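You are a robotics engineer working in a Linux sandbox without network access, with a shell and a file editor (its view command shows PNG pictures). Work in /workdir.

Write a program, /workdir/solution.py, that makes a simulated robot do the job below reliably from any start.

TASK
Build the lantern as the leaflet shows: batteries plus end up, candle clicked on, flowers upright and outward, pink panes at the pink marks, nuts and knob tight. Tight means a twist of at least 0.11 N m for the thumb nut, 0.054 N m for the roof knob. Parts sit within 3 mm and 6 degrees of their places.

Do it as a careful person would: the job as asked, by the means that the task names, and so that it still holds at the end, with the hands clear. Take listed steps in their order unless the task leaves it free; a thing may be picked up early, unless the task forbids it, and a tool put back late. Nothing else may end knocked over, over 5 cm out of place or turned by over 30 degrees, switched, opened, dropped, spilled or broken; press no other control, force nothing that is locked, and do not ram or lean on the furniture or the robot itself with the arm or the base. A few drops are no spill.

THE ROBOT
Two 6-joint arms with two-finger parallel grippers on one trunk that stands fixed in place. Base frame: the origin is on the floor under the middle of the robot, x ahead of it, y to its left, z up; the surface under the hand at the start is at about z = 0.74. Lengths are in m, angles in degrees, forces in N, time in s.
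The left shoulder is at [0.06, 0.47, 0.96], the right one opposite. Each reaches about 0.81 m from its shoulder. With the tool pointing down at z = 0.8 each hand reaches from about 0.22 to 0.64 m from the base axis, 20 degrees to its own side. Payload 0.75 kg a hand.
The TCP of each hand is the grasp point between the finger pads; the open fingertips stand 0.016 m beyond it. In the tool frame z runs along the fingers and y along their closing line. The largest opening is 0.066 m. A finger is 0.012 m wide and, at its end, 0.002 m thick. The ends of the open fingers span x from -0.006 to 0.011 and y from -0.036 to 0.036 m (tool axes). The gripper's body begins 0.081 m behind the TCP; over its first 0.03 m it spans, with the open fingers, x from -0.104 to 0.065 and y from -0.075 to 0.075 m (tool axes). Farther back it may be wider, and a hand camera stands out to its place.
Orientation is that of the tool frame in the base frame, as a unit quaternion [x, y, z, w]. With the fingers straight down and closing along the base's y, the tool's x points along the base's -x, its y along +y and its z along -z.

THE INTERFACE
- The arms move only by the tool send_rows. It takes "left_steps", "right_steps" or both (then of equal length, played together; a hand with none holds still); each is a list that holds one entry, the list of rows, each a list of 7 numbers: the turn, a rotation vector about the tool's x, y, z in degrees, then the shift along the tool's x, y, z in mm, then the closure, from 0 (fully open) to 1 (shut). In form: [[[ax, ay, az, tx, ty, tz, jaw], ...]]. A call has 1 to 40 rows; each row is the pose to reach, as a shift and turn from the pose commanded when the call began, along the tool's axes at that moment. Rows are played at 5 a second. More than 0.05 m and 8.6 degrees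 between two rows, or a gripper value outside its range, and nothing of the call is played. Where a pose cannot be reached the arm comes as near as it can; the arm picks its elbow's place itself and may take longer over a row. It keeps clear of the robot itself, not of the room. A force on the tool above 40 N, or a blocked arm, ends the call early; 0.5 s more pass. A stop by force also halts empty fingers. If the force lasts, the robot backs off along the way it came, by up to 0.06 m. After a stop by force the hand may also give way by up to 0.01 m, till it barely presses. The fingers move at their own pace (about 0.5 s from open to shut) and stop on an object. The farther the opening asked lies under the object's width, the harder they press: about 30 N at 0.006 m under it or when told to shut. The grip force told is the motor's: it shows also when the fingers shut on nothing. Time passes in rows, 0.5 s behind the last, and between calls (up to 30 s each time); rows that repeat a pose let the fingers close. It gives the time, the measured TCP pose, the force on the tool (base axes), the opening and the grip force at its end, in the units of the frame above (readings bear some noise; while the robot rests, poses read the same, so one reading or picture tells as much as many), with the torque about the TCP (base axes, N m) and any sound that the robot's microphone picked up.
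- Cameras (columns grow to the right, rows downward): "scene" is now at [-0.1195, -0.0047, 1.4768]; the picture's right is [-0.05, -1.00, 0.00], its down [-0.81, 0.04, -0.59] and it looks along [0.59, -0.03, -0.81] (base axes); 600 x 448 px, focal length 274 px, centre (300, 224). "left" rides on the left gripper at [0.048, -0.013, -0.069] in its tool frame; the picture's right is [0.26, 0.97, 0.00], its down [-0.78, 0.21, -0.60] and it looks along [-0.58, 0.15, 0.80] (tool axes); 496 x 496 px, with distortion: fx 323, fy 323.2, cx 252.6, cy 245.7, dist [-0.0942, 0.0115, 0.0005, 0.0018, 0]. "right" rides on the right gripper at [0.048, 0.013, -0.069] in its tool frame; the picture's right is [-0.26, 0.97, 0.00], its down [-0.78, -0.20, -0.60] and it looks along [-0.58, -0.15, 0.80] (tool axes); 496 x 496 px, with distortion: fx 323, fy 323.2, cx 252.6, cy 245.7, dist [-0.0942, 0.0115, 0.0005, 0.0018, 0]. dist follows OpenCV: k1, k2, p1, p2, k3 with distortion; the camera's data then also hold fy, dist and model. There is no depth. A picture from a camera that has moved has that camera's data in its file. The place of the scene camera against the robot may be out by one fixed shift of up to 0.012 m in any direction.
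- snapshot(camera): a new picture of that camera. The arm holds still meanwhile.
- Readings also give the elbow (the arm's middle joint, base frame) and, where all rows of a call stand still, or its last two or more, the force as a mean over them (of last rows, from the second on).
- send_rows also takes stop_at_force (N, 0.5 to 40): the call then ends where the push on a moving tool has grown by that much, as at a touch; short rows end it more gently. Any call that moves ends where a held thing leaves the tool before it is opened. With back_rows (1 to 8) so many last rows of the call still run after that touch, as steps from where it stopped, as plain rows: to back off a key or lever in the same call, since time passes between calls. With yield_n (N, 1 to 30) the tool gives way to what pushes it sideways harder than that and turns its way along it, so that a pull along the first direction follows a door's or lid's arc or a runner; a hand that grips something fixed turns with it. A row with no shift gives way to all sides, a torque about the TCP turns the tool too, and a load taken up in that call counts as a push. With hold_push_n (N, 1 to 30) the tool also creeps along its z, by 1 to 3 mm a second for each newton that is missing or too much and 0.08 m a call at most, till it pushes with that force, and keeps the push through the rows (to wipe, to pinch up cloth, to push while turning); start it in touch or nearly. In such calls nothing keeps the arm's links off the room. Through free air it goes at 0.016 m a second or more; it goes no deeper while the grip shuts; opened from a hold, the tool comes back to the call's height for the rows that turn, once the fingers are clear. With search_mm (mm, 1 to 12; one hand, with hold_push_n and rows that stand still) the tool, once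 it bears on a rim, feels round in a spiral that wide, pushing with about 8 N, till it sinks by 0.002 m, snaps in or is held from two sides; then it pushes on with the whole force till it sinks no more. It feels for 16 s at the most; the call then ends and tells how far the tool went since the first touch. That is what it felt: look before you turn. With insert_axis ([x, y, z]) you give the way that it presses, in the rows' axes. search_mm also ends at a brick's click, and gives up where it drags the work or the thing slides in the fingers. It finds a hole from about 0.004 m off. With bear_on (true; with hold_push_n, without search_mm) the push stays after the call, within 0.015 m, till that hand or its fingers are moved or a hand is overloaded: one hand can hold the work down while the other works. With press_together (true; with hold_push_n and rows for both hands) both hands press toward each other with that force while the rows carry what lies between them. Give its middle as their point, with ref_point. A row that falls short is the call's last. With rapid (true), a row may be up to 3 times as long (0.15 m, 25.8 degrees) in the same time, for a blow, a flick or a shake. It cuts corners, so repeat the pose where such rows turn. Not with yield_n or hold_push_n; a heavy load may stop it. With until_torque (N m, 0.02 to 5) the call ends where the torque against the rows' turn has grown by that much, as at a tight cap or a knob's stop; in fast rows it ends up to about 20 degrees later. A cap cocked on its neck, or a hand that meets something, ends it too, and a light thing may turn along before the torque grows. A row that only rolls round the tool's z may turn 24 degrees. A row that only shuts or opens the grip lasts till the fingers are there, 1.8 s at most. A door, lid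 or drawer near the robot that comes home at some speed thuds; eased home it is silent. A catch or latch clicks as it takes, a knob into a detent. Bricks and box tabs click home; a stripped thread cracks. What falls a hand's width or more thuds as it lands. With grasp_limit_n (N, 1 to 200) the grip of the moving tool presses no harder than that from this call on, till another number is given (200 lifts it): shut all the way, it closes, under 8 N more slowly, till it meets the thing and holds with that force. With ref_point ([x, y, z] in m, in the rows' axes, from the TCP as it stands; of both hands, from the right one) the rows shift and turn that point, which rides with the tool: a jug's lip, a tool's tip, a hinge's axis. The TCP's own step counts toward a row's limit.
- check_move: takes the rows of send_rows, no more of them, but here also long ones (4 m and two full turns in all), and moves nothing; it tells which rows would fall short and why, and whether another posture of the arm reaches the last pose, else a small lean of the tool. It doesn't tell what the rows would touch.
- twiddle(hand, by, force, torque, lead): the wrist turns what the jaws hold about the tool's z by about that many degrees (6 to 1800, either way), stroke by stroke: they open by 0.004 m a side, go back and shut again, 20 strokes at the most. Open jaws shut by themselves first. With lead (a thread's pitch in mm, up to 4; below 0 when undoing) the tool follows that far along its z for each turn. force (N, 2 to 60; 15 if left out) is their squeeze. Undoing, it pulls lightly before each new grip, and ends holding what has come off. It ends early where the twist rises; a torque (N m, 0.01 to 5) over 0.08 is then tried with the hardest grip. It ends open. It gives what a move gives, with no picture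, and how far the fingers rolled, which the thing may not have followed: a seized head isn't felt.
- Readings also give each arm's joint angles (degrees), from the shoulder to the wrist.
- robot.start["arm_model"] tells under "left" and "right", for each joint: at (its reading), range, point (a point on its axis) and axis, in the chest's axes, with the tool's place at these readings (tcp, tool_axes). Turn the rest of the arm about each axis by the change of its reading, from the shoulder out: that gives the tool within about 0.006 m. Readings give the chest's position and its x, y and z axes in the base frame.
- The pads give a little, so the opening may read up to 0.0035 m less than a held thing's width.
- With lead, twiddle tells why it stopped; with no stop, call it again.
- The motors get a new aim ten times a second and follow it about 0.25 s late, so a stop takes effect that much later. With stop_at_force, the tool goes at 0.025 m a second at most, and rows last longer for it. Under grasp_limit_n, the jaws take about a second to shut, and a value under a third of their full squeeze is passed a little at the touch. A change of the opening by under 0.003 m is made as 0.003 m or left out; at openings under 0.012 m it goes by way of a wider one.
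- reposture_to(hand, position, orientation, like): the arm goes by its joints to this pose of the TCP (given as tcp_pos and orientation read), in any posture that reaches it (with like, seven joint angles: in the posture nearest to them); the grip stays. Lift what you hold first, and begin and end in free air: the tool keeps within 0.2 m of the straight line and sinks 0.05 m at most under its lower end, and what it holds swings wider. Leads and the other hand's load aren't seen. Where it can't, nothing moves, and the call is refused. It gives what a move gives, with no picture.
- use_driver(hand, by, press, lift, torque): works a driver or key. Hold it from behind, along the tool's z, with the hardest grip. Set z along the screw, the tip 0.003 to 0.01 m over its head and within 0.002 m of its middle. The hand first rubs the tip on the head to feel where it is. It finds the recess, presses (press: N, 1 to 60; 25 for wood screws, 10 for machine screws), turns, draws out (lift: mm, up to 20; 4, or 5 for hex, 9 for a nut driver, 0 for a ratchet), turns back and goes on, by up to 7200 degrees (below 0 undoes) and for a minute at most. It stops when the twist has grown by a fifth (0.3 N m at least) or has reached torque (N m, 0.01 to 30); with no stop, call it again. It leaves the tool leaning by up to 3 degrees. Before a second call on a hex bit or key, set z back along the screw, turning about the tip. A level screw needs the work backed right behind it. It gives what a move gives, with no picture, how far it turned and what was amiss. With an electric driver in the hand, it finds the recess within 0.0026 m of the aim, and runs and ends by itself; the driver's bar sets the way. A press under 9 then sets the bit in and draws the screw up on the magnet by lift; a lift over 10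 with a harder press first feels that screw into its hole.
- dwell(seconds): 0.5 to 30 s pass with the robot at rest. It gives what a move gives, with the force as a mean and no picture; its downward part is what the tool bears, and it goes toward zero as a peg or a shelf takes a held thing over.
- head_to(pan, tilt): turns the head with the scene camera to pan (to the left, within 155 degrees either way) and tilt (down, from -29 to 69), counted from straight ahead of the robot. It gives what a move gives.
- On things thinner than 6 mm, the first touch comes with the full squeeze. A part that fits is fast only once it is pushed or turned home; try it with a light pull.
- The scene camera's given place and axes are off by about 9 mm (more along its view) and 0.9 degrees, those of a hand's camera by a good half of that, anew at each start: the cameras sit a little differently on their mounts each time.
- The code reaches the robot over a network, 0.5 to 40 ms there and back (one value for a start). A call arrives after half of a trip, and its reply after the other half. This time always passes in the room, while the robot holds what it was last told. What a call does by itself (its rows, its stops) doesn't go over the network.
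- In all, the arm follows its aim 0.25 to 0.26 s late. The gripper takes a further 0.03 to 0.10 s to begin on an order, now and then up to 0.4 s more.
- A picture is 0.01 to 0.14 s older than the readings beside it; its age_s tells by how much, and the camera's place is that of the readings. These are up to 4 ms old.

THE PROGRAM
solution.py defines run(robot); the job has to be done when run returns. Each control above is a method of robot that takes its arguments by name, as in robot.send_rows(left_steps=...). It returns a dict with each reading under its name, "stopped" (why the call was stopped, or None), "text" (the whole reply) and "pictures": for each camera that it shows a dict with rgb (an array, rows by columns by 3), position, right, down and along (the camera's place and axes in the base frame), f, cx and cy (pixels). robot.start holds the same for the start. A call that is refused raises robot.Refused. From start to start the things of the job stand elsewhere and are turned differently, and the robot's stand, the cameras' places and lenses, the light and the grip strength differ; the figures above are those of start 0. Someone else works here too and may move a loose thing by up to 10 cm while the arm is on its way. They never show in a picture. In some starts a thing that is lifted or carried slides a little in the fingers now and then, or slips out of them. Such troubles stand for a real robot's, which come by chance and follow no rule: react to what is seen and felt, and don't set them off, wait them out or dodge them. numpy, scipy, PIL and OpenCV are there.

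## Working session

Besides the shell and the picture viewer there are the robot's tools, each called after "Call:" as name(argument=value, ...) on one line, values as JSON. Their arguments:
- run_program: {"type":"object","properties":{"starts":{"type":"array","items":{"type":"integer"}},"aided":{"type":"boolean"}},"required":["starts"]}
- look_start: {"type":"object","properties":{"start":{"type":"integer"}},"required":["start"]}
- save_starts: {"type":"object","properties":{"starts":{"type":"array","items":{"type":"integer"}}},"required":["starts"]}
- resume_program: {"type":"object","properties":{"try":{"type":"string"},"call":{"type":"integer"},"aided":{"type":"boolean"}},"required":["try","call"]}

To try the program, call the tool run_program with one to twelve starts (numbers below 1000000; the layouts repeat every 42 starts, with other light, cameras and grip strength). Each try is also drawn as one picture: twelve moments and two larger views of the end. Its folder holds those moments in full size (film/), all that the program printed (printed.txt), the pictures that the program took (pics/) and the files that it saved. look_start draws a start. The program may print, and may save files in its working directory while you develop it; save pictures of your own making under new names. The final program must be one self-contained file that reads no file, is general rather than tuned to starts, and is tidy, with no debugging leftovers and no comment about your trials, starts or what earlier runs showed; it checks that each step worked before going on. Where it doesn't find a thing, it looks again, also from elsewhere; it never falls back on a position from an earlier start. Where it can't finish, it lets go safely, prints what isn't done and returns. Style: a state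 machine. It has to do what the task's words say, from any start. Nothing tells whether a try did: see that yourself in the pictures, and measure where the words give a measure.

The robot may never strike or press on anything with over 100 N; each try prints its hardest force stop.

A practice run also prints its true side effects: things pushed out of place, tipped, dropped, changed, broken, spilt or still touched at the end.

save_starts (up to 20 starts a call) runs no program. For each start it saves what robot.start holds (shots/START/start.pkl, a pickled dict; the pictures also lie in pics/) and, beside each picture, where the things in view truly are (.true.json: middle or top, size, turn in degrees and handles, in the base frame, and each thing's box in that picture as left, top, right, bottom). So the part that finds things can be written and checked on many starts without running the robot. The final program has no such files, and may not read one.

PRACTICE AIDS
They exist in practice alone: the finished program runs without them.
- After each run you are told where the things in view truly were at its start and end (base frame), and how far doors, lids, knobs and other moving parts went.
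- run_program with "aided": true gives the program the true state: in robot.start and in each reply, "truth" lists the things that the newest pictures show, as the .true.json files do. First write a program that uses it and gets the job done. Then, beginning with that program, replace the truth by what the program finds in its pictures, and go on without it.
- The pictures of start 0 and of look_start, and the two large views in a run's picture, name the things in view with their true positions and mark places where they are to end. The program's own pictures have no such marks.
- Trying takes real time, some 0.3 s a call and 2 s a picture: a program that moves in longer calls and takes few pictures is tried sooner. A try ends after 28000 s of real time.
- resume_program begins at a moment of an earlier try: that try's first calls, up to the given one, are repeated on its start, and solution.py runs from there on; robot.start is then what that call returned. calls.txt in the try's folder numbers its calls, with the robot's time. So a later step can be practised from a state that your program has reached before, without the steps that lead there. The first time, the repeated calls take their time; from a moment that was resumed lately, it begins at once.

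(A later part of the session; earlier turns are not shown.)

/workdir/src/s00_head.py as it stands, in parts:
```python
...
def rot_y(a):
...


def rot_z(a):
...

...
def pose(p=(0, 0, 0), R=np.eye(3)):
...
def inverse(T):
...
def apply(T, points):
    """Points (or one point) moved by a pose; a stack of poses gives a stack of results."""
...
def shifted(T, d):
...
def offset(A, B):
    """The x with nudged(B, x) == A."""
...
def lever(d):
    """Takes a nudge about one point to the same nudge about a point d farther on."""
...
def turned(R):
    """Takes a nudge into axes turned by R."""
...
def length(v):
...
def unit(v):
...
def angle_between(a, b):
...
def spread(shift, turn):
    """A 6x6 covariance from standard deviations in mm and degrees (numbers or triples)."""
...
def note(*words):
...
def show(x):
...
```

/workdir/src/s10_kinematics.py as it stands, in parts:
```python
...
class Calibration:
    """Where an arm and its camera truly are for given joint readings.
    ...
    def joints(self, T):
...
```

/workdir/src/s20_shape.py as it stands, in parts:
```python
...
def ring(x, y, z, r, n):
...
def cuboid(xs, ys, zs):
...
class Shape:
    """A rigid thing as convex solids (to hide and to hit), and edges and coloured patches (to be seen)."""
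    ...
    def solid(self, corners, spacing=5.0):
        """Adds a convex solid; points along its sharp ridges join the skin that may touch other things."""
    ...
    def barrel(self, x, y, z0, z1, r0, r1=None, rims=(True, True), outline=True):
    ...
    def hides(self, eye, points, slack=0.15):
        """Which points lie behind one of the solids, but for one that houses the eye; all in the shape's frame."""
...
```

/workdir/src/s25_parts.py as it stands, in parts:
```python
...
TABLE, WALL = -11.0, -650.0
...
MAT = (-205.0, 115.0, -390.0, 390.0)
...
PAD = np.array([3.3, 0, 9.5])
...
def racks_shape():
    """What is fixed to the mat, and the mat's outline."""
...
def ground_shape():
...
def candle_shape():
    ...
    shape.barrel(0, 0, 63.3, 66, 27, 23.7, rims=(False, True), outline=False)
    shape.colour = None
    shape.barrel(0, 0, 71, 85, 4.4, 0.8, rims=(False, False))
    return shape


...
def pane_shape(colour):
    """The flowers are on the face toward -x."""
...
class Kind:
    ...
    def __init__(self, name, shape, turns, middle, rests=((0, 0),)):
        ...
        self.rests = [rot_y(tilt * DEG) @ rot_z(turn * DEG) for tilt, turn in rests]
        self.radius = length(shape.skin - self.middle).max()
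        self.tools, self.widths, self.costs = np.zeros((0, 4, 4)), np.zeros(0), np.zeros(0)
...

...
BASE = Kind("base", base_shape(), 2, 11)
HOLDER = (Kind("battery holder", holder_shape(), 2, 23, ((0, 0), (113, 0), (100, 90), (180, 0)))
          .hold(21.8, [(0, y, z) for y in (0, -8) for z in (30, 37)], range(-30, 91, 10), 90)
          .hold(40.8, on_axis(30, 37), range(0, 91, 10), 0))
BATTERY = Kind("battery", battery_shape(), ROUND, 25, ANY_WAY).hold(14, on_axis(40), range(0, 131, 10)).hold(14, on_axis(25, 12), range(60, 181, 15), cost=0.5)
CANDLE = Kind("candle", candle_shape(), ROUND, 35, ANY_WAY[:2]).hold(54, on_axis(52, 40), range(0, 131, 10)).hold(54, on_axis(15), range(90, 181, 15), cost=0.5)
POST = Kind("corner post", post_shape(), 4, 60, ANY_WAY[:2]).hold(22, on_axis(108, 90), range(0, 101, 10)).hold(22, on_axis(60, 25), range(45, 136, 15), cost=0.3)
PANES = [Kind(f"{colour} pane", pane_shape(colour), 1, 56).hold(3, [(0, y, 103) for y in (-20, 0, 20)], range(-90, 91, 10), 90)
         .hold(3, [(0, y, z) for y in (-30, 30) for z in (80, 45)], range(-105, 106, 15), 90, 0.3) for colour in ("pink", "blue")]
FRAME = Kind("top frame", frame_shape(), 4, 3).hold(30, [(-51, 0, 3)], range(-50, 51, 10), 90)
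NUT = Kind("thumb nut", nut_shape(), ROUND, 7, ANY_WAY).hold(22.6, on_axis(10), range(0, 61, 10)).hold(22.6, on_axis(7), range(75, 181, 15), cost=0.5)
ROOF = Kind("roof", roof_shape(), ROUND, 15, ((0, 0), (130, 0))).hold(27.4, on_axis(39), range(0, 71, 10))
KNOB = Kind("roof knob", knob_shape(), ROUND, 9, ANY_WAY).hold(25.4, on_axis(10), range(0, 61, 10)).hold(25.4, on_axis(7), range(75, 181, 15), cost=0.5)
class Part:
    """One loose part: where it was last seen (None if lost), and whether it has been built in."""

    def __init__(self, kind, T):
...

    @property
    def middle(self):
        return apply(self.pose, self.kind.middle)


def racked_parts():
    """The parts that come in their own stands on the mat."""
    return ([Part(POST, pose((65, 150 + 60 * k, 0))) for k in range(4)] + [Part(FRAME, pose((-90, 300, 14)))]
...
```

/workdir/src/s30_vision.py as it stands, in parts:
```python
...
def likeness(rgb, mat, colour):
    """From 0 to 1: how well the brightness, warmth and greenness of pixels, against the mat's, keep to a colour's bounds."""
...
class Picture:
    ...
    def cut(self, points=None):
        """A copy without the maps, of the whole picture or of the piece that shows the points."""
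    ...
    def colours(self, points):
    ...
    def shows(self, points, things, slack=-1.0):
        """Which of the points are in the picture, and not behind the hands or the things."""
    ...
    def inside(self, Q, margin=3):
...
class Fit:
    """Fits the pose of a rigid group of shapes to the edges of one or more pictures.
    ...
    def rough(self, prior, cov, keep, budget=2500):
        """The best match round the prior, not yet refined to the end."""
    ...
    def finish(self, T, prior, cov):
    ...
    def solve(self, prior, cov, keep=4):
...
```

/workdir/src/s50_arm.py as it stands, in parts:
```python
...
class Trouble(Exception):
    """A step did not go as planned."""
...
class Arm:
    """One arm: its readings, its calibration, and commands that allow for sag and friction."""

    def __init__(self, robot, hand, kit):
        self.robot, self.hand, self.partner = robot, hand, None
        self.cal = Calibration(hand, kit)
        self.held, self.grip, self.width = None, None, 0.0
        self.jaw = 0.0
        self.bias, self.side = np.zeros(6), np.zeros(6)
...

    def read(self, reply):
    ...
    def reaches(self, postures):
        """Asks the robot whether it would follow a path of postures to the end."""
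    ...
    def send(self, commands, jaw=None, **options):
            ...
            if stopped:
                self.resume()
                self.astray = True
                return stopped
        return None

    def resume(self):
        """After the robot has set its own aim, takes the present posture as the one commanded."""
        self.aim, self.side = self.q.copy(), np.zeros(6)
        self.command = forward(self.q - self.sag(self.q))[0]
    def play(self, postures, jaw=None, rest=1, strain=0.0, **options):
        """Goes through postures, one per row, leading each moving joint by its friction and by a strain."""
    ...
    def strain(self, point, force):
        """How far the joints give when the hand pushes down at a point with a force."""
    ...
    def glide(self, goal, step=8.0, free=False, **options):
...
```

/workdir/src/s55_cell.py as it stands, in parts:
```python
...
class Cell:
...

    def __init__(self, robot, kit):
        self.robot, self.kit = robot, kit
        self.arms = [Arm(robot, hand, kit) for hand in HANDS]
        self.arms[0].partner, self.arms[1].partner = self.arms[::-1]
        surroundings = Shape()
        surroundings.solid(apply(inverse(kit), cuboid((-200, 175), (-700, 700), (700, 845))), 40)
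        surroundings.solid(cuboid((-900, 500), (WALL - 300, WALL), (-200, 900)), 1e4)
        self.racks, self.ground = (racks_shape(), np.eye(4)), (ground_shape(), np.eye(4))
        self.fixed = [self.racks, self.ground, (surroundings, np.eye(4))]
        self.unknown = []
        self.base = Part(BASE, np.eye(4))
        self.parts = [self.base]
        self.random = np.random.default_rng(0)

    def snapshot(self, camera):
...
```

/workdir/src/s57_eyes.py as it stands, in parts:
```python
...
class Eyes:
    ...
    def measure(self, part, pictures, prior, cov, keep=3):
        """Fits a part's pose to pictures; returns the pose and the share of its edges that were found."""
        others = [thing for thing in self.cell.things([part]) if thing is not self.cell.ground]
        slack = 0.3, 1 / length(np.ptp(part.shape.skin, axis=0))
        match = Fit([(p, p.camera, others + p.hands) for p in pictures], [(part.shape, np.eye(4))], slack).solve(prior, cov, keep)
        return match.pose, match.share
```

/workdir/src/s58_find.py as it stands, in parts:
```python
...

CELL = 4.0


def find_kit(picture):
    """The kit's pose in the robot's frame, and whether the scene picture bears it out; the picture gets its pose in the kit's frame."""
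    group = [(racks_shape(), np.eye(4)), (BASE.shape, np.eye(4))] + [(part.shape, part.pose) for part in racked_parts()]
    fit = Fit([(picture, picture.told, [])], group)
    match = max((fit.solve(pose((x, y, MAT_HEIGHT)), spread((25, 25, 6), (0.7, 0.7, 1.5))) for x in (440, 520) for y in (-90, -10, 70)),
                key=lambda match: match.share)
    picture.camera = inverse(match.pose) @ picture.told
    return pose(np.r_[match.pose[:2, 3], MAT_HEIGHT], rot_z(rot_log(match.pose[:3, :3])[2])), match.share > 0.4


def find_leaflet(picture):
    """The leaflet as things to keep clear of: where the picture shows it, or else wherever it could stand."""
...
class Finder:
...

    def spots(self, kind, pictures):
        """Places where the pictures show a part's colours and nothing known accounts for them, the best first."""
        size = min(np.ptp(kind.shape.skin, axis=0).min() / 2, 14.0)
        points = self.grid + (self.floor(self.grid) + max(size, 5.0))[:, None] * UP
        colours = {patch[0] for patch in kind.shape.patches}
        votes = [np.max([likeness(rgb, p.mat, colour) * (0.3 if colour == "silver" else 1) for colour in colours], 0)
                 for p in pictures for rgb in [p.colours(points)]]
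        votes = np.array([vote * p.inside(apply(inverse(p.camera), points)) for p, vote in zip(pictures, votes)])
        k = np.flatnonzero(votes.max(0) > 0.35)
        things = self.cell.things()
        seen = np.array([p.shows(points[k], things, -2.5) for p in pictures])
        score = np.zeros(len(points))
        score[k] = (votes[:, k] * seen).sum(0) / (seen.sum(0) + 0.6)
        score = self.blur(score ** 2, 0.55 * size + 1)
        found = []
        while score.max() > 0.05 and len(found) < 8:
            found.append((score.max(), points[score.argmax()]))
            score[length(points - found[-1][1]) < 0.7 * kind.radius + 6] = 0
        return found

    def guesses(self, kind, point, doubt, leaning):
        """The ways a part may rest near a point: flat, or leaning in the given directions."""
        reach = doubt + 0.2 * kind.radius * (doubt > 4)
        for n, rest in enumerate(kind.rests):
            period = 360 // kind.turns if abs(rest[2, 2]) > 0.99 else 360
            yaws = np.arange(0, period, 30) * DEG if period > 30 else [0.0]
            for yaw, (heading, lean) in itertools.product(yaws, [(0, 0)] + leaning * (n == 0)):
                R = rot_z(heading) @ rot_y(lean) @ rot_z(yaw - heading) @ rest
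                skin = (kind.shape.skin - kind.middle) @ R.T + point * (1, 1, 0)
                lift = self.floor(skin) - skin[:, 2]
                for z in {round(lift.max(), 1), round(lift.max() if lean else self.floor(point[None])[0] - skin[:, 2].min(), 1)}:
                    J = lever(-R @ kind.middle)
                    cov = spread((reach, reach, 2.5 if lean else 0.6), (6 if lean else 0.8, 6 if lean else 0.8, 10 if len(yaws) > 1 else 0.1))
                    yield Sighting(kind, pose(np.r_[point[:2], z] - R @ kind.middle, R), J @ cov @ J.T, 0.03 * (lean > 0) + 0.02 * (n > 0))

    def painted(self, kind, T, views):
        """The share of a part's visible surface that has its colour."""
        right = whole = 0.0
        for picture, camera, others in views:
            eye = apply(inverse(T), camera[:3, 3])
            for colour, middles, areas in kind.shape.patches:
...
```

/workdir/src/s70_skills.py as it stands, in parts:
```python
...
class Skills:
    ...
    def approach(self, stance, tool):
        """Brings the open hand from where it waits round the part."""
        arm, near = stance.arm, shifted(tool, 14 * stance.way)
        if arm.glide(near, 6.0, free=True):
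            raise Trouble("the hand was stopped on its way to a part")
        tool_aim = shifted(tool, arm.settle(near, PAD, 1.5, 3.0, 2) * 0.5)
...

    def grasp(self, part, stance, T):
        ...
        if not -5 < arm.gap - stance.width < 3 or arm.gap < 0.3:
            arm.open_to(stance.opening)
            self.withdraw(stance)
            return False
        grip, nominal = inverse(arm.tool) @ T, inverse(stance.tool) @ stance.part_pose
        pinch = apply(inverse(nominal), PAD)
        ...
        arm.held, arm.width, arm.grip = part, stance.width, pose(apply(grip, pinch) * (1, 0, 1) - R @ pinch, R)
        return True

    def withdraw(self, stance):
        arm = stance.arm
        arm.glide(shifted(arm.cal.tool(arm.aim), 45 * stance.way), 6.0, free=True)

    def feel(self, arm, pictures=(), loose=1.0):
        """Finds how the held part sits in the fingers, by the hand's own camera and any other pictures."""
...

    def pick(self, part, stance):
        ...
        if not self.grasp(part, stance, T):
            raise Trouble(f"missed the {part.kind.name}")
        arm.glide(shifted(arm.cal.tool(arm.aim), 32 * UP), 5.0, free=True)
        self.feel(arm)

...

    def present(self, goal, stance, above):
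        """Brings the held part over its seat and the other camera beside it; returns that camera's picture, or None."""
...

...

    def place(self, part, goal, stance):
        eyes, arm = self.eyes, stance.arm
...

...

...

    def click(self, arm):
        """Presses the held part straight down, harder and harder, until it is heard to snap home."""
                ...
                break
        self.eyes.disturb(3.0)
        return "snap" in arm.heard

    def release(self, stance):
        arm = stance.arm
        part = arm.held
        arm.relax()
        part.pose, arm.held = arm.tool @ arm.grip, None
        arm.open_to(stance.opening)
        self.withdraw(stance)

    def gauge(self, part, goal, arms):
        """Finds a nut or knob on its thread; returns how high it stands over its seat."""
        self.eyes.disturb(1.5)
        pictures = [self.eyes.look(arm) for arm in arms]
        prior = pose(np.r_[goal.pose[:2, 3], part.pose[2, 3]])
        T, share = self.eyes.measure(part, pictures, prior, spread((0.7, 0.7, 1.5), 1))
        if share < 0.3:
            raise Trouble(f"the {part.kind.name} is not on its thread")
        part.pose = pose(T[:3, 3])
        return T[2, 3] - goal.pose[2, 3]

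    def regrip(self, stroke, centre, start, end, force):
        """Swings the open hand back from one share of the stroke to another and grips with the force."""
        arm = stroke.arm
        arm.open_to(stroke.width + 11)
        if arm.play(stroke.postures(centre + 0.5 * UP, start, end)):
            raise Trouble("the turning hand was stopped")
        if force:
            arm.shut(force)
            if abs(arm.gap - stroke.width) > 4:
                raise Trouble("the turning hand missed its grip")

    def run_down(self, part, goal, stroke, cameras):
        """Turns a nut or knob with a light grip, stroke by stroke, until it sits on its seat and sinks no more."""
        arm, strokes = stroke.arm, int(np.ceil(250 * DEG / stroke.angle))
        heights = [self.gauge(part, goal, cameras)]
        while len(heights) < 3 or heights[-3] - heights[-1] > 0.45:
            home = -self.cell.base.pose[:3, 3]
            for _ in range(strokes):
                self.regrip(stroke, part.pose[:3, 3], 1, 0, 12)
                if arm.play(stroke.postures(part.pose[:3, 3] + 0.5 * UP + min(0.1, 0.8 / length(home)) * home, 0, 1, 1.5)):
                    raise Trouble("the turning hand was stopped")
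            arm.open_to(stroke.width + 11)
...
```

```bash
cd /workdir; cp -r src /workdir/dev/src_bak1; python - <<'EOF'
def sub(path, pairs):
    s=open(path).read()
    for a,b in pairs:
        assert a in s,(path,a)
        s=s.replace(a,b)
    open(path,'w').write(s)
sub('src/s25_parts.py',[('''    shape.colour = None
    shape.barrel(0, 0, 71, 85, 4.4, 0.8, rims=(False, False))
''','''    shape.colour = "amber"
    shape.barrel(0, 0, 71, 85, 4.4, 0.8, rims=(False, False))
'''),
('pane_shape(colour), 1, 56)','pane_shape(colour), 1, 56, ())'),
('''        self.radius = length''','''        self.colours = list(dict.fromkeys(patch[0] for patch in shape.patches))
        self.radius = length''')])
sub('src/s30_vision.py',[('''    "pink": ''','''    "amber": ((-2, 0.6, 0.03), (1, 3, 0.8)), "pink": ''')])
sub('src/s50_arm.py',[('''    def __init__(self, robot, hand, kit):
        self.robot, self.hand, self.partner = robot, hand, None
        self.cal = Calibration(hand, kit)
        self.held, self.grip, self.width = None, None, 0.0
''','''    def __init__(self, robot, hand):
        self.robot, self.hand, self.partner = robot, hand, None
        self.cal = Calibration(hand, np.eye(4))
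        self.held, self.grip, self.width = None, None, 0.0
        self.way_out = None
'''),
('''    """One arm: its readings, its calibration, and commands that allow for sag and friction."""
''','''    """One arm: its readings, its calibration, and commands that allow for sag and friction.

    In a tight place its way_out holds the fingers' opening and the shift that get the hand free.
    """
'''),
('''    @property
    def shape(self):''','''    @property
    def empty(self):
        """Whether the fingers have shut farther than the held part allows."""
        return self.gap < max(self.width - 5, 0.4)

    @property
    def shape(self):'''),
('''                self.resume()
                self.astray = True
                return stopped
        return None
''','''                self.resume()
                self.astray = True
            if self.held and self.empty:
                raise Trouble(f"the {self.held.kind.name} slipped out of the fingers")
            if stopped:
                return stopped
        return None
''')])
sub('src/s55_cell.py',[('''    def __init__(self, robot, kit):
        self.robot, self.kit = robot, kit
        self.arms = [Arm(robot, hand, kit) for hand in HANDS]
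        self.arms[0].partner, self.arms[1].partner = self.arms[::-1]
        surroundings = Shape()
        surroundings.solid(apply(inverse(kit), cuboid((-200, 175), (-700, 700), (700, 845))), 40)
        surroundings.solid(cuboid((-900, 500), (WALL - 300, WALL), (-200, 900)), 1e4)
        self.racks, self.ground = (racks_shape(), np.eye(4)), (ground_shape(), np.eye(4))
        self.fixed = [self.racks, self.ground, (surroundings, np.eye(4))]
        self.unknown = []
        self.base = Part(BASE, np.eye(4))
        self.parts = [self.base]
        self.random = np.random.default_rng(0)
''','''    def __init__(self, robot):
        self.robot, self.kit = robot, np.eye(4)
        self.arms = [Arm(robot, hand) for hand in HANDS]
        self.arms[0].partner, self.arms[1].partner = self.arms[::-1]
        self.racks, self.ground = (racks_shape(), np.eye(4)), (ground_shape(), np.eye(4))
        self.fixed, self.unknown = [self.racks, self.ground], []
        self.base = Part(BASE, np.eye(4))
        self.parts = [self.base] + racked_parts()
        self.parts += [Part(kind, None) for kind in (HOLDER, BATTERY, BATTERY, CANDLE, NUT, NUT, NUT, NUT, ROOF, KNOB)]
        self.random = np.random.default_rng(0)

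    def lay_out(self, kit, leaflet):
        """Takes the kit's pose in the robot's frame, which also places the robot's own stand."""
        self.kit = kit
        for arm in self.arms:
            arm.cal = Calibration(arm.hand, kit)
        surroundings = Shape()
        surroundings.solid(apply(inverse(kit), cuboid((-200, 175), (-700, 700), (700, 845))), 40)
        surroundings.solid(cuboid((-900, 500), (WALL - 300, WALL), (-200, 900)), 1e4)
        self.fixed += [(surroundings, np.eye(4))] + leaflet

    def loose(self, *kinds):
        return [part for part in self.parts if part.kind in kinds and not part.built]

    def lost(self):
        return [part for part in self.parts if part.pose is None]
''')])
s=open('src/s58_find.py').read()
a=s.index('    def spots(')
s=s[:a]+'''    def spots(self, kind, pictures):
        """Places where the pictures show a part's colours and nothing known accounts for them, the best first."""
        size = min(np.ptp(kind.shape.skin, axis=0).min() / 2, 14.0)
        points = self.grid + (self.floor(self.grid) + max(size, 5.0))[:, None] * UP
        votes = np.array([np.max([likeness(rgb, p.mat, colour) * (1, 0.6)[n] for n, colour in enumerate(kind.colours) if colour != "amber"], 0)
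                          * p.inside(apply(inverse(p.camera), points)) for p in pictures for rgb in [p.colours(points)]])
        k = np.flatnonzero(votes.max(0) > 0.35)
        things = self.cell.things()
        seen = np.array([p.shows(points[k], things, -2.5) for p in pictures])
        score = np.zeros(len(points))
        score[k] = (votes[:, k] * seen).sum(0) / (seen.sum(0) + 0.6)
        score = self.blur(score ** 2, 0.55 * size + 1)
        found = []
        while score.max() > 0.04 and len(found) < 12:
            found.append((score.max(), points[score.argmax()]))
            score[length(points - found[-1][1]) < 0.7 * kind.radius + 8] = 0
        return found

    def guesses(self, kind, point):
        """The ways a part may rest near a point: flat, leaning on the mat's edge, or in its stand."""
        reach = 4.5 + 0.2 * kind.radius
        edges = [(np.pi, point[0] - MAT[0]), (0, MAT[1] - point[0]), (-np.pi / 2, point[1] - MAT[2]), (np.pi / 2, MAT[3] - point[1])]
        leaning = [(heading, lean * DEG) for heading, inside in edges if -kind.radius - 5 < inside < 8
                   for lean in ((7, 20, 33) if kind.radius > 20 else (20, 35, 50, 65))]
        for n, rest in enumerate(kind.rests):
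            period = 360 // kind.turns if abs(rest[2, 2]) > 0.99 else 360
            yaws = np.arange(0, period, 30) * DEG if period > 30 else [0.0]
            for yaw, (heading, lean) in itertools.product(yaws, [(0, 0)] + leaning * (n == 0)):
                R = rot_z(heading) @ rot_y(lean) @ rot_z(yaw - heading) @ rest
                skin = (kind.shape.skin - kind.middle) @ R.T + point * (1, 1, 0)
                highest = (self.floor(skin) - skin[:, 2]).max()
                J, tilt = lever(-R @ kind.middle), 6 if lean else 0.8
                cov = J @ spread((reach, reach, 2.5 if lean else 0.6), (tilt, tilt, 10 if len(yaws) > 1 else 0.1)) @ J.T
                for z in {round(highest, 1), round(highest if lean else self.floor(point[None])[0] - skin[:, 2].min(), 1)}:
                    yield Sighting(kind, pose(np.r_[point[:2], z] - R @ kind.middle, R), cov, 0.03 * (lean > 0) + 0.02 * (n > 0))
        for part in racked_parts():
            if part.kind is kind and length((part.middle - point)[:2]) < 50:
                yield Sighting(kind, part.pose, spread((1.5, 4, 0.5), (0.5, 2, 1)), -0.02)

    def painted(self, kind, T, views):
        """The share of a part's visible surface that has its colour; small areas of another colour count more."""
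        right, whole = np.zeros((2, len(kind.colours)))
        for picture, camera, others in views:
            eye = apply(inverse(T), camera[:3, 3])
            for colour, middles, areas in kind.shape.patches:
                sight, n = unit(eye - middles), kind.colours.index(colour)
                weight = np.sum(areas * sight, 1) * (np.sum(unit(areas) * sight, 1) > 0.25) * ~kind.shape.hides(eye, middles + 0.5 * sight)
                points = apply(T, middles[weight > 0])
                weight = weight[weight > 0] * picture.shows(points, others)
                right[n] += weight @ likeness(picture.colours(points), picture.mat, colour)
                whole[n] += weight.sum()
        return (right / np.maximum(whole, 1)) @ whole ** 0.3 / max((whole ** 0.3).sum(), 1)

    def views(self, point, radius, pictures, without):
        """The pieces of the three pictures that show a place best, with the things that may stand in the way."""
        around = point + cuboid(*[(-1, 0, 1)] * 3) * (radius + 12)
        core = point + cuboid((-1, 0, 1), (-1, 0, 1), (0, 1)) * 0.4 * radius
        things = [thing for thing in self.cell.things(without) if thing is not self.cell.ground]
        merits = [p.shows(core, things).mean() ** 2 / length(p.camera[:3, 3] - point) for p in pictures]
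        views = []
        for k in np.argsort(merits)[::-1][:3]:
            if merits[k] > 3e-4:
                piece, eye = pictures[k].cut(around), pictures[k].camera[:3, 3]
                near = [(shape, T) for shape, T in things + piece.hands
                        if shape.hides(apply(inverse(T), eye), apply(inverse(T), around), -0.5 * radius - 5).any()]
                piece.hands = []
                views.append((piece, piece.camera, near))
        return views

    def identify(self, kinds, point, pictures, without=(), hints=()):
        """The best sighting of one of the kinds near a point, or None if no picture shows the place."""
        views, sightings = self.views(point, max(kind.radius for kind in kinds), pictures, without), []
        for kind in kinds if views else ():
            fit = Fit(views, [(kind.shape, np.eye(4))], (0.7, 0.01))
            guesses = [hint for hint in hints if hint.kind is kind] + list(self.guesses(kind, point))
            for guess in guesses:
                match = fit.rough(guess.prior, guess.cov, 1, 600)
                guess.take(match, self.painted(kind, match.pose, views) if match.share > 0.25 else 0.0)
            for guess in sorted(guesses, key=lambda guess: -guess.merit)[:4]:
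                match = fit.finish(guess.pose, guess.prior, guess.cov)
                guess.take(match, self.painted(kind, match.pose, views))
                sightings.append(guess)
        note("  seen", point.round(), [(s.kind.name[-4:], int(100 * s.edges), int(100 * s.colour), s.views, int(angle_between(s.pose[:3, 2], UP) / DEG)) for s in sorted(sightings, key=lambda s: -s.merit)[:4]])
        return max(sightings, key=lambda sighting: sighting.merit, default=None)

    def detect(self, pictures, fresh):
        """Gives a pose to each lost part that two pictures show; returns places in the fresh ones that need a closer look."""
        cell, unsure = self.cell, []
        for group in LOOK_ALIKES:
            lost = [part for part in cell.lost() if part.kind in group]
            for score, point in self.spots(group[0], pictures)[:len(lost) + 7] if lost else ():
                things = cell.things()
                if lost and any(p.shows(point[None] + 2 * UP, things, 0.0)[0] for p in fresh):
                    best = self.identify(group, point, pictures)
                    part = best and best.likely and next((part for part in lost if part.kind is best.kind), None)
                    if part and best.views > 1:
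                        part.pose = best.pose
                        lost.remove(part)
                    elif part or (best and best.colour > 0.65 and score > 0.12):
                        unsure.append((score + bool(part), point, group))
        return [point for _, point, group in sorted(unsure, key=lambda entry: -entry[0]) if any(part.kind in group for part in cell.lost())]

    def watch(self, target, points, elevation, avoid, **options):
        """A picture by the arm on the target's side or else by the other one, or None."""
        cell = self.cell
        for arm in cell.arms[::1 if target[1] + cell.kit[1, 3] > 0 else -1]:
            cell.park(arm.partner)
            picture = self.eyes.watch(arm, target, points, elevation, avoid, **options)
            if picture:
                return picture.cut()
        return None

    def close_looks(self, target, points, elevations, seen_through=()):
        """Pictures of some points from nearby, each from another side."""
        pictures = []
        for elevation in elevations:
            picture = self.watch(target, points, elevation, [target - p.camera[:3, 3] for p in pictures], seen_through=seen_through)
            pictures += [picture] * bool(picture)
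        return pictures

    def search(self, wanted, near=None, pictures=()):
        """Looks over the table, first round the point near, until the wanted parts are all found or nothing is left unseen."""
        cell, pictures, examined, done = self.cell, list(pictures), [], 0
        points = self.grid + (self.floor(self.grid) + 6)[:, None] * UP
        need = (clear_of(points, cell.things()) & (np.abs(points[:, 1]) < 450) & (points[:, 0] < 180)).astype(float)
        if near is not None:
            need *= 1 + 30 * np.exp(-(length((points - near)[:, :2]) / 120) ** 2)
        counted = 0
        for n in range(26):
            for picture in pictures[counted:]:
                need[picture.shows(points, cell.things())] *= 0.25
            counted, target = len(pictures), points[self.blur(need, 55).argmax()]
            weight = need * (length(points - target) < 150)
            marks = points[cell.random.choice(len(points), 50, p=weight / weight.sum())]
            picture = self.watch(target, marks, (78, 58)[n % 2], [], distances=(270, 320))
            pictures += [picture] * bool(picture)
            need[length(points - target) < 50] *= 0.5
            if n % 2 and (near is not None or n > 4) and len(pictures) > done:
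                unsure, done = self.detect(pictures, pictures[done:]), len(pictures)
                for point in [point for point in unsure if all(length(point - old) > 15 for old in examined)][:2]:
                    examined.append(point)
                    pictures += self.close_looks(point, point + ring(0, 0, 2, 14, 8), (60, 45))
                if len(pictures) > done:
                    self.detect(pictures, pictures[done:])
                    done = len(pictures)
                if all(part.pose is not None for part in wanted):
                    break
        note("  searched", n + 1, len(pictures), [part.kind.name for part in cell.lost()])

    def inspect(self, part):
        """Looks at a loose part from two sides and finds its pose anew; if it is not there, it counts as lost."""
        kind, point = part.kind, part.middle
        group = next(group for group in LOOK_ALIKES if kind in group)
        marks = apply(part.pose, kind.shape.skin[::len(kind.shape.skin) // 24 + 1])
        pictures = self.close_looks(point, marks[marks[:, 2] > point[2] - 0.5 * kind.radius], (55, 40), [part])
        J = lever(part.pose[:3, 3] - point)
        best = self.identify(group, point, pictures, [part], [Sighting(kind, part.pose, J @ spread(2, 4) @ J.T, 0.04)])
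        part.pose = None
        if best and best.likely and self.cell.loose(best.kind):
            twin = part if best.kind is kind else self.cell.loose(best.kind)[0]
            part.pose, twin.pose = twin.pose, best.pose
            if twin is not part:
                part.pose = None
        return pictures
'''
s=s.replace('''CELL = 4.0
''','''CELL = 4.0
LOOK_ALIKES = (ROOF,), (FRAME,), (CANDLE,), (POST,), (HOLDER,), (PANES[0],), (PANES[1],), (NUT, KNOB), (BATTERY,)


def clear_of(points, things):
    """Which of the points lie in none of the things."""
    free = np.ones(len(points), bool)
    for shape, T in things:
        local = apply(inverse(T), points)
        for planes, _, middle, radius in shape.solids:
            k = np.flatnonzero(length(local - middle) < radius)
            free[k] &= (local[k] @ planes[:, :3].T + planes[:, 3]).max(1) > 0
    return free
''')
s=s.replace('''            twin = part if best.kind is kind else self.cell.loose(best.kind)[0]
            part.pose, twin.pose = twin.pose, best.pose
            if twin is not part:
                part.pose = None
''','''            (part if best.kind is kind else self.cell.loose(best.kind)[0]).pose = best.pose
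''')
open('src/s58_find.py','w').write(s)
EOF
python - <<'EOF'
s=open('/workdir/src/s70_skills.py').read()
def sub(a,b):
    global s
    assert a in s,a
    s=s.replace(a,b)
sub('''        arm, near = stance.arm, shifted(tool, 14 * stance.way)
''','''        arm, near = stance.arm, shifted(tool, 14 * stance.way)
        arm.way_out = stance.opening, 45 * stance.way
''')
sub('''            arm.open_to(stance.opening)
            self.withdraw(stance)
            return False
''','''            raise Trouble(f"missed the {part.kind.name}")
''')
sub('''        return True

    def withdraw(self, stance):
        arm = stance.arm
        arm.glide(shifted(arm.cal.tool(arm.aim), 45 * stance.way), 6.0, free=True)
''','''        arm.way_out = stance.opening, 32 * UP

    def withdraw(self, arm):
        """Takes a hand out of a tight place, opened first unless it holds a part."""
        if arm.way_out:
            (opening, shift), arm.way_out = arm.way_out, None
            if not arm.held:
                arm.open_to(opening)
            arm.glide(shifted(arm.cal.tool(arm.aim), shift), 5.5, free=True)
''')
a=s.index('    def feel('); b=s.index('    def present(')
s=s[:a]+'''    def feel(self, arm, pictures=()):
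        """Finds how the held part sits in the fingers, by the hand's own camera and any other pictures; returns whether it did."""
        pictures = [self.eyes.look(arm), *[p for p in pictures if p]]
        prior = arm.tool @ arm.grip
        J = lever(prior[:3, 3] - apply(arm.tool, PAD)) @ turned(arm.tool[:3, :3])
        best = None
        for slide, swing, keep in ((2, 4, 3), (6, 12, 8)):
            if not best or min([best.share, *best.shares]) < 0.48:
                match = self.eyes.measure(arm.held, pictures, prior, J @ spread((slide, 0.6, slide), (1.5, swing, 1.5)) @ J.T, keep)
                best = match if not best or match.share > best.share + 0.04 else best
        note("  in hand", best.shares, show(np.linalg.solve(J, offset(best.pose, prior))), "wide" * (best is match and slide > 2), [{k[0]: v and int(100 * v) for k, v in p.shares.items()} for p in pictures], show(offset(self.cell.base.pose, np.eye(4)))[[0, 1, 5]])
        if best.share > 0.35:
            arm.grip = inverse(arm.tool) @ best.pose
        return best.share > 0.35

    def pick(self, part, stance, lift, trusted):
        """Takes a part and lifts it straight up; unless its place is trusted, the hand's camera must see it there first."""
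        arm, cell = stance.arm, self.cell
        arm.open_to(stance.opening)
        cell.go(arm, arm.cal.joints(shifted(stance.tool, 45 * stance.way)))
        match = self.eyes.measure(part, [self.eyes.look(arm)], stance.part_pose, spread((1.5, 1.5, 0.5), (1, 1, 1.5)))
        note("  before grasp", match.share, match.count, show(offset(match.pose, stance.part_pose)))
        if match.share < 0.35 and not trusted:
            return False
        part.pose = match.pose if match.share > 0.45 else stance.part_pose
        self.approach(stance, part.pose @ inverse(stance.part_pose) @ stance.tool)
        self.grasp(part, stance, part.pose)
        arm.way_out = stance.opening, lift * UP
        self.withdraw(arm)
        self.feel(arm)
        return True

    def hand_over(self, part, q, stance):
        cell, taker = self.cell, stance.arm
        giver = taker.partner
        cell.park(taker)
        cell.go(giver, q)
        grip = inverse(stance.part_pose) @ stance.tool
        taker.open_to(stance.opening)
        cell.go(taker, taker.cal.joints(giver.tool @ giver.grip @ grip @ pose((0, 0, -50))))
        self.feel(giver, [self.eyes.look(taker)])
        self.approach(stance, giver.tool @ giver.grip @ grip)
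        self.grasp(part, stance, giver.tool @ giver.grip)
        giver.held, giver.way_out, taker.way_out = None, (giver.width + 12, -50 * giver.tool[:3, 2]), None
        self.withdraw(giver)
        self.feel(taker, [self.eyes.look(giver)])

    def set_down(self, stance):
        """Stands the held part on a free place."""
        arm, T = stance.arm, stance.part_pose
        self.cell.go(arm, arm.cal.joints(shifted(stance.tool, 30 * UP)))
        self.feel(arm)
        arm.way_out = stance.opening, 32 * UP
        self.align(arm, T, np.zeros(3), [6])
        arm.glide(shifted(T, -4 * UP) @ inverse(arm.grip), 2.0)
        self.release(stance).pose = T

'''+s[b:]
a=s.index('    def place('); b=s.index('    def click(')
s=s[:a]+'''    def enter_thread(self, arm, goal, mouth, cameras):
        """The knob hardly sinks as it catches its thread, but from then on the roof comes along when it is lifted a little."""
        self.enter(arm, goal, mouth)
        arm.relax()
        roof, down, start = goal.parent, arm.cal.tool(arm.aim), arm.tool[2, 3]

        def height():
            return self.eyes.measure(roof, [self.eyes.look(a) for a in cameras], roof.pose, spread((1, 1, 2.5), 1.5)).pose[2, 3]

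        before = height()
        for rise in np.arange(2, 12, 1.5):
            if arm.tool[2, 3] - start < 2.2:
                arm.glide(shifted(down, rise * UP), 1.5)
        note("  lift test", arm.tool[2, 3] - start, height() - before)
        caught = height() - before > 1.0
        arm.glide(shifted(down, -3 * UP), 1.5)
        return caught

    def place(self, part, goal, stance):
        """Brings the held part into its seat, as deep as the fingers may go."""
        eyes, arm = self.eyes, stance.arm
        variant = inverse(shifted(goal.pose, goal.drop * UP)) @ stance.part_pose

        def above(h):
            return shifted(goal.pose @ variant, h * UP) @ inverse(arm.grip)

        side = self.present(goal, stance, above)
        for attempt in range(6):
            if not self.feel(arm, [side]) and not attempt:
                note("  UNSURE IN HAND")
            arm.way_out = stance.opening, (goal.rise + 6) * UP
            mouth = above(goal.depth) @ arm.grip
            if goal.kind is KNOB:
                entered = self.enter_thread(arm, goal, mouth, [arm.partner, arm] if side else [arm])
            else:
                entered = self.enter_grooves(arm, mouth, (-1) ** attempt) if goal.kind in PANES else self.enter(arm, goal, mouth)
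            eyes.disturb(1.0)
            if entered and goal.kind in PANES:
                arm.glide(above(goal.depth - 14), 2.0)
                self.feel(arm, [side and eyes.look(arm.partner)])
                entered = apply(arm.tool @ arm.grip, goal.kind.foot)[:, 2].max() < mouth[2, 3] - 4
            if entered:
                break
            arm.glide(above(goal.drop + goal.rise - 4), 4.0)
            arm.way_out = None
            side = side and eyes.look(arm.partner)
        else:
            raise Trouble(f"the {part.kind.name} does not go in")
        if goal.drop - 4 < goal.depth - 6:
            arm.glide(above(goal.drop - 4), 5.0)
        note("  down", arm.miss(above(0), arm.grip[:3, 3]))
        eyes.disturb()

'''+s[b:]
a=s.index('    def release(')
s=s[:a]+'''    def release(self, stance):
        """Lets go of the held part where it is, and returns it."""
        arm, part = stance.arm, stance.arm.held
        arm.relax()
        part.pose, arm.held, arm.way_out = arm.tool @ arm.grip, None, (stance.opening, 45 * stance.way)
        self.withdraw(arm)
        return part

    def gauge(self, part, goal, arms):
        """Finds a nut or knob on its thread; returns how high it stands over its seat."""
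        self.eyes.disturb(1.5)
        pictures = [self.eyes.look(arm) for arm in arms]
        prior = pose(np.r_[goal.pose[:2, 3], part.pose[2, 3]])
        match = self.eyes.measure(part, pictures, prior, spread((1.0, 1.0, 1.5), 1))
        if match.share < 0.3:
            raise Trouble(f"the {part.kind.name} is not to be seen on its thread")
        part.pose = pose(match.pose[:3, 3])
        return part.pose[2, 3] - goal.pose[2, 3]

    def swing(self, arm, postures, press=0.0):
        """Turns the hand through postures, pressing down with a force."""
        if arm.play(postures, strain=arm.strain(apply(arm.tool, PAD), press)):
            raise Trouble("the turning hand was stopped")

    def regrip(self, stroke, centre, start, end, force):
        """Swings the open hand back from one share of the stroke to another and grips with the force."""
        arm = stroke.arm
        arm.open_to(stroke.width + 11)
        self.swing(arm, stroke.postures(centre + 0.5 * UP, start, end))
        if force:
            arm.shut(force)
            if abs(arm.gap - stroke.width) > 4:
                raise Trouble("the turning hand missed its grip")

    def run_down(self, part, goal, stroke, cameras):
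        """Turns a nut or knob with a light grip, stroke by stroke, until it sits on its seat and sinks no more."""
        arm, strokes = stroke.arm, int(np.ceil(250 * DEG / stroke.angle))
        heights = [self.gauge(part, goal, cameras)]
        while len(heights) < 3 or heights[-3] - heights[-1] > 0.45:
            home = -self.cell.base.pose[:3, 3]
            for _ in range(strokes):
                self.regrip(stroke, part.pose[:3, 3], 1, 0, 12)
                self.swing(arm, stroke.postures(part.pose[:3, 3] + 0.5 * UP + 0.1 * home / max(1, length(home) / 8), 0, 1, 1.5))
            arm.open_to(stroke.width + 11)
            heights.append(self.gauge(part, goal, cameras))
            note("  height", heights[-1], part.pose[:2, 3] - goal.pose[:2, 3], show(offset(self.cell.base.pose, np.eye(4)))[[0, 1, 5]])
        if heights[-1] > 1.5:
            raise Trouble(f"the {part.kind.name} does not run down its thread")

    def twists(self, stroke, centre, shares, press=0.0):
        """Turns on step by step; returns the twist after each, as the mean of what the last joint and the whole arm feel."""
        arm, found = stroke.arm, []
        for start, end in zip(shares, shares[1:]):
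            if not found or found[-1] < 0.4:
                self.swing(arm, stroke.postures(centre, start, end)[1:], press)
                about_axis = arm.torque + np.cross(arm.tool[:3, 3] - centre, arm.force) / 1000
                found.append((arm.torque @ arm.tool[:3, 2] / arm.tool[2, 2] + about_axis[2]) / 2)
        if press:
            self.swing(arm, [arm.aim])
        return np.array(found), shares[len(found)]

    def tighten(self, part, goal, stroke, cameras):
        """Turns with the hardest grip, in small steps, until the twist has been well over what is needed.

        The roof lies loose in the frame, so the knob is pressed down to keep the roof from turning along.
        """
        needed, press = (0.054, 13.0) if part.kind is KNOB else (0.11, 0.0)
        arm, best = stroke.arm, 0.0
        shares = 0.5 + np.arange(-5, 6) * min(0.1, 4.4 * DEG / stroke.angle)
        self.regrip(stroke, part.pose[:3, 3], 1, shares[0], 0)
        idle, share = self.twists(stroke, part.pose[:3, 3], shares[::2])
        for n in range(6):
            self.regrip(stroke, part.pose[:3, 3], share, shares[0], 200)
            twists, share = self.twists(stroke, part.pose[:3, 3], shares, press)
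            twists = np.r_[0, twists - np.median(idle)]
            best = max(best, np.minimum(twists[1:], twists[:-1]).max())
            arm.open_to(stroke.width + 11)
            height = self.gauge(part, goal, cameras)
            note("  twist", twists, "idle", idle, "height", height, show(offset(self.cell.base.pose, np.eye(4)))[[0, 1, 5]])
            if n and best > needed + 0.05:
                break
        if best < needed or height > 1.5:
            raise Trouble(f"the {part.kind.name} does not get tight")

    def screw(self, part, goal):
        """Runs a nut or knob down its thread and tightens it, while the other hand's camera watches."""
        cell = self.cell
        strokes = [stroke for arm in cell.arms for stroke in self.planner.strokes(arm, part, goal.pose[:3, 3])[:1]]
        if not strokes:
            raise Trouble(f"found no way to turn the {part.kind.name}")
        stroke = min(strokes, key=lambda stroke: stroke.cost)
        arm, centre = stroke.arm, part.pose[:3, 3]
        note("  stroke", arm.hand, stroke.first / DEG, stroke.angle / DEG, angle_between(stroke.grip[:3, 2], -UP) / DEG)
        tool = stroke.tools(centre)[-1]
        arm.open_to(stroke.width + 11)
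        cell.go(arm, arm.cal.joints(shifted(tool, 14 * UP - 12 * tool[:3, 2])))
        marks = np.vstack([apply(part.pose, ring(0, 0, 6, 11, 8)), self.eyes.base_marks()])
        side = self.eyes.watch(arm.partner, centre - 30 * UP, marks, 15, seen_through=[part], reserved=swept(arm, 40, stroke.tools(centre)[::2]))
        if not side or not arm.reaches(stroke.postures(centre, 1, 0)):
            cell.park(arm.partner)
            side = None
        cameras = [arm.partner, arm] if side else [arm]
        self.gauge(part, goal, cameras)
        arm.way_out = stroke.width + 11, 26 * UP
        arm.glide(stroke.tools(part.pose[:3, 3])[-1], 3.0, free=True)
        self.run_down(part, goal, stroke, cameras)
        self.tighten(part, goal, stroke, cameras)
        self.withdraw(arm)
'''
sub('''        self.eyes.disturb(3.0)
        return "snap" in arm.heard
''','''        self.eyes.disturb(3.0)
        return "snap" in arm.heard
''')
open('/workdir/src/s70_skills.py','w').write(s)
s=open('/workdir/src/s57_eyes.py').read()
sub('''"""Fits a part's pose to pictures; returns the pose and the share of its edges that were found."""''','''"""Fits a part's pose to pictures."""''')
sub('''        match = Fit([(p, p.camera, others + p.hands) for p in pictures], [(part.shape, np.eye(4))], slack).solve(prior, cov, keep)
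        return match.pose, match.share''','''        return Fit([(p, p.camera, others + p.hands) for p in pictures], [(part.shape, np.eye(4))], slack).solve(prior, cov, keep)''')
open('/workdir/src/s57_eyes.py','w').write(s)
EOF
grep -h "seated\|truth" runs/0{18,19,20,21,22,23}_start4/printed.txt | cut -c1-160 | head -50
```

```text
  seated 0.89 [ 0.44  0.13 -1.42 -0.05  0.37  0.73] base [ 0.57 -0.29 -0.38]
  truth [(array([51., 50., 76.]), 0)]
  seated 0.71 [ 0.61  0.5  -0.89 -0.03  0.06  0.97] base [ 0.41 -0.08 -0.46]
  truth [(array([ 50., -50.,  76.]), 0)]
  seated 0.12 [ 0.38  0.49 -2.86 -2.07  1.3   0.35] base [ 0.37 -0.18 -0.42]
  truth []
  seated 0.2 [-1.08  0.45  0.3  -0.11 -0.27  0.36] base [ 0.49 -0.18 -0.44]
  truth []
  seated 0.74 [ 0.47 -0.22 -0.3  -0.01  0.07 -0.23] base [ 0.52 -0.28 -0.63]
  truth [(array([-49.,  50.,  76.]), 0)]
  seated 0.76 [ 0.06 -0.24 -0.58  0.08 -0.16 -0.52] base [ 0.63  0.41 -0.63]
  truth [(array([-50., -50.,  76.]), 0)]
  seated 0.78 [ 0.02 -0.26  0.37  0.13  0.12 -0.21] base [ 0.99  0.31 -0.68]
  truth [(array([50., -1., 79.]), 1)]
  seated 0.89 [-0.01 -0.49 -0.52 -0.2   0.09 -0.29] base [ 1.11  0.37 -0.4 ]
  truth [(array([  1., -50.,  78.]), 0)]
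  seated 0.83 [-0.14  0.68 -0.46 -0.1  -0.26 -0.3 ] base [ 0.78  0.01 -0.67]
  truth [(array([50.,  0., 78.]), 0)]
  seated 0.93 [-0.   -0.17 -0.91  0.14  0.29 -0.43] base [ 0.93  1.03 -0.5 ]
  truth [(array([  0., -50.,  78.]), 0)]
  seated 0.72 [-0.35  1.37  2.66 -1.23  0.05  0.07] base [ 0.5   0.86 -0.65]
  truth [(array([ 0., 50., 78.]), 0)]
  seated 0.85 [-0.55  0.    0.12  0.06 -0.18 -0.  ] base [ 0.61  0.32 -0.48]
  truth [(array([-51.,   1.,  78.]), 0)]
  seated 0.69 [-0.62  0.4   0.15 -0.07 -0.07 -0.09] base [ 1.25  0.23 -0.57]
  truth [(array([  0.,   1., 139.]), 0)]
```

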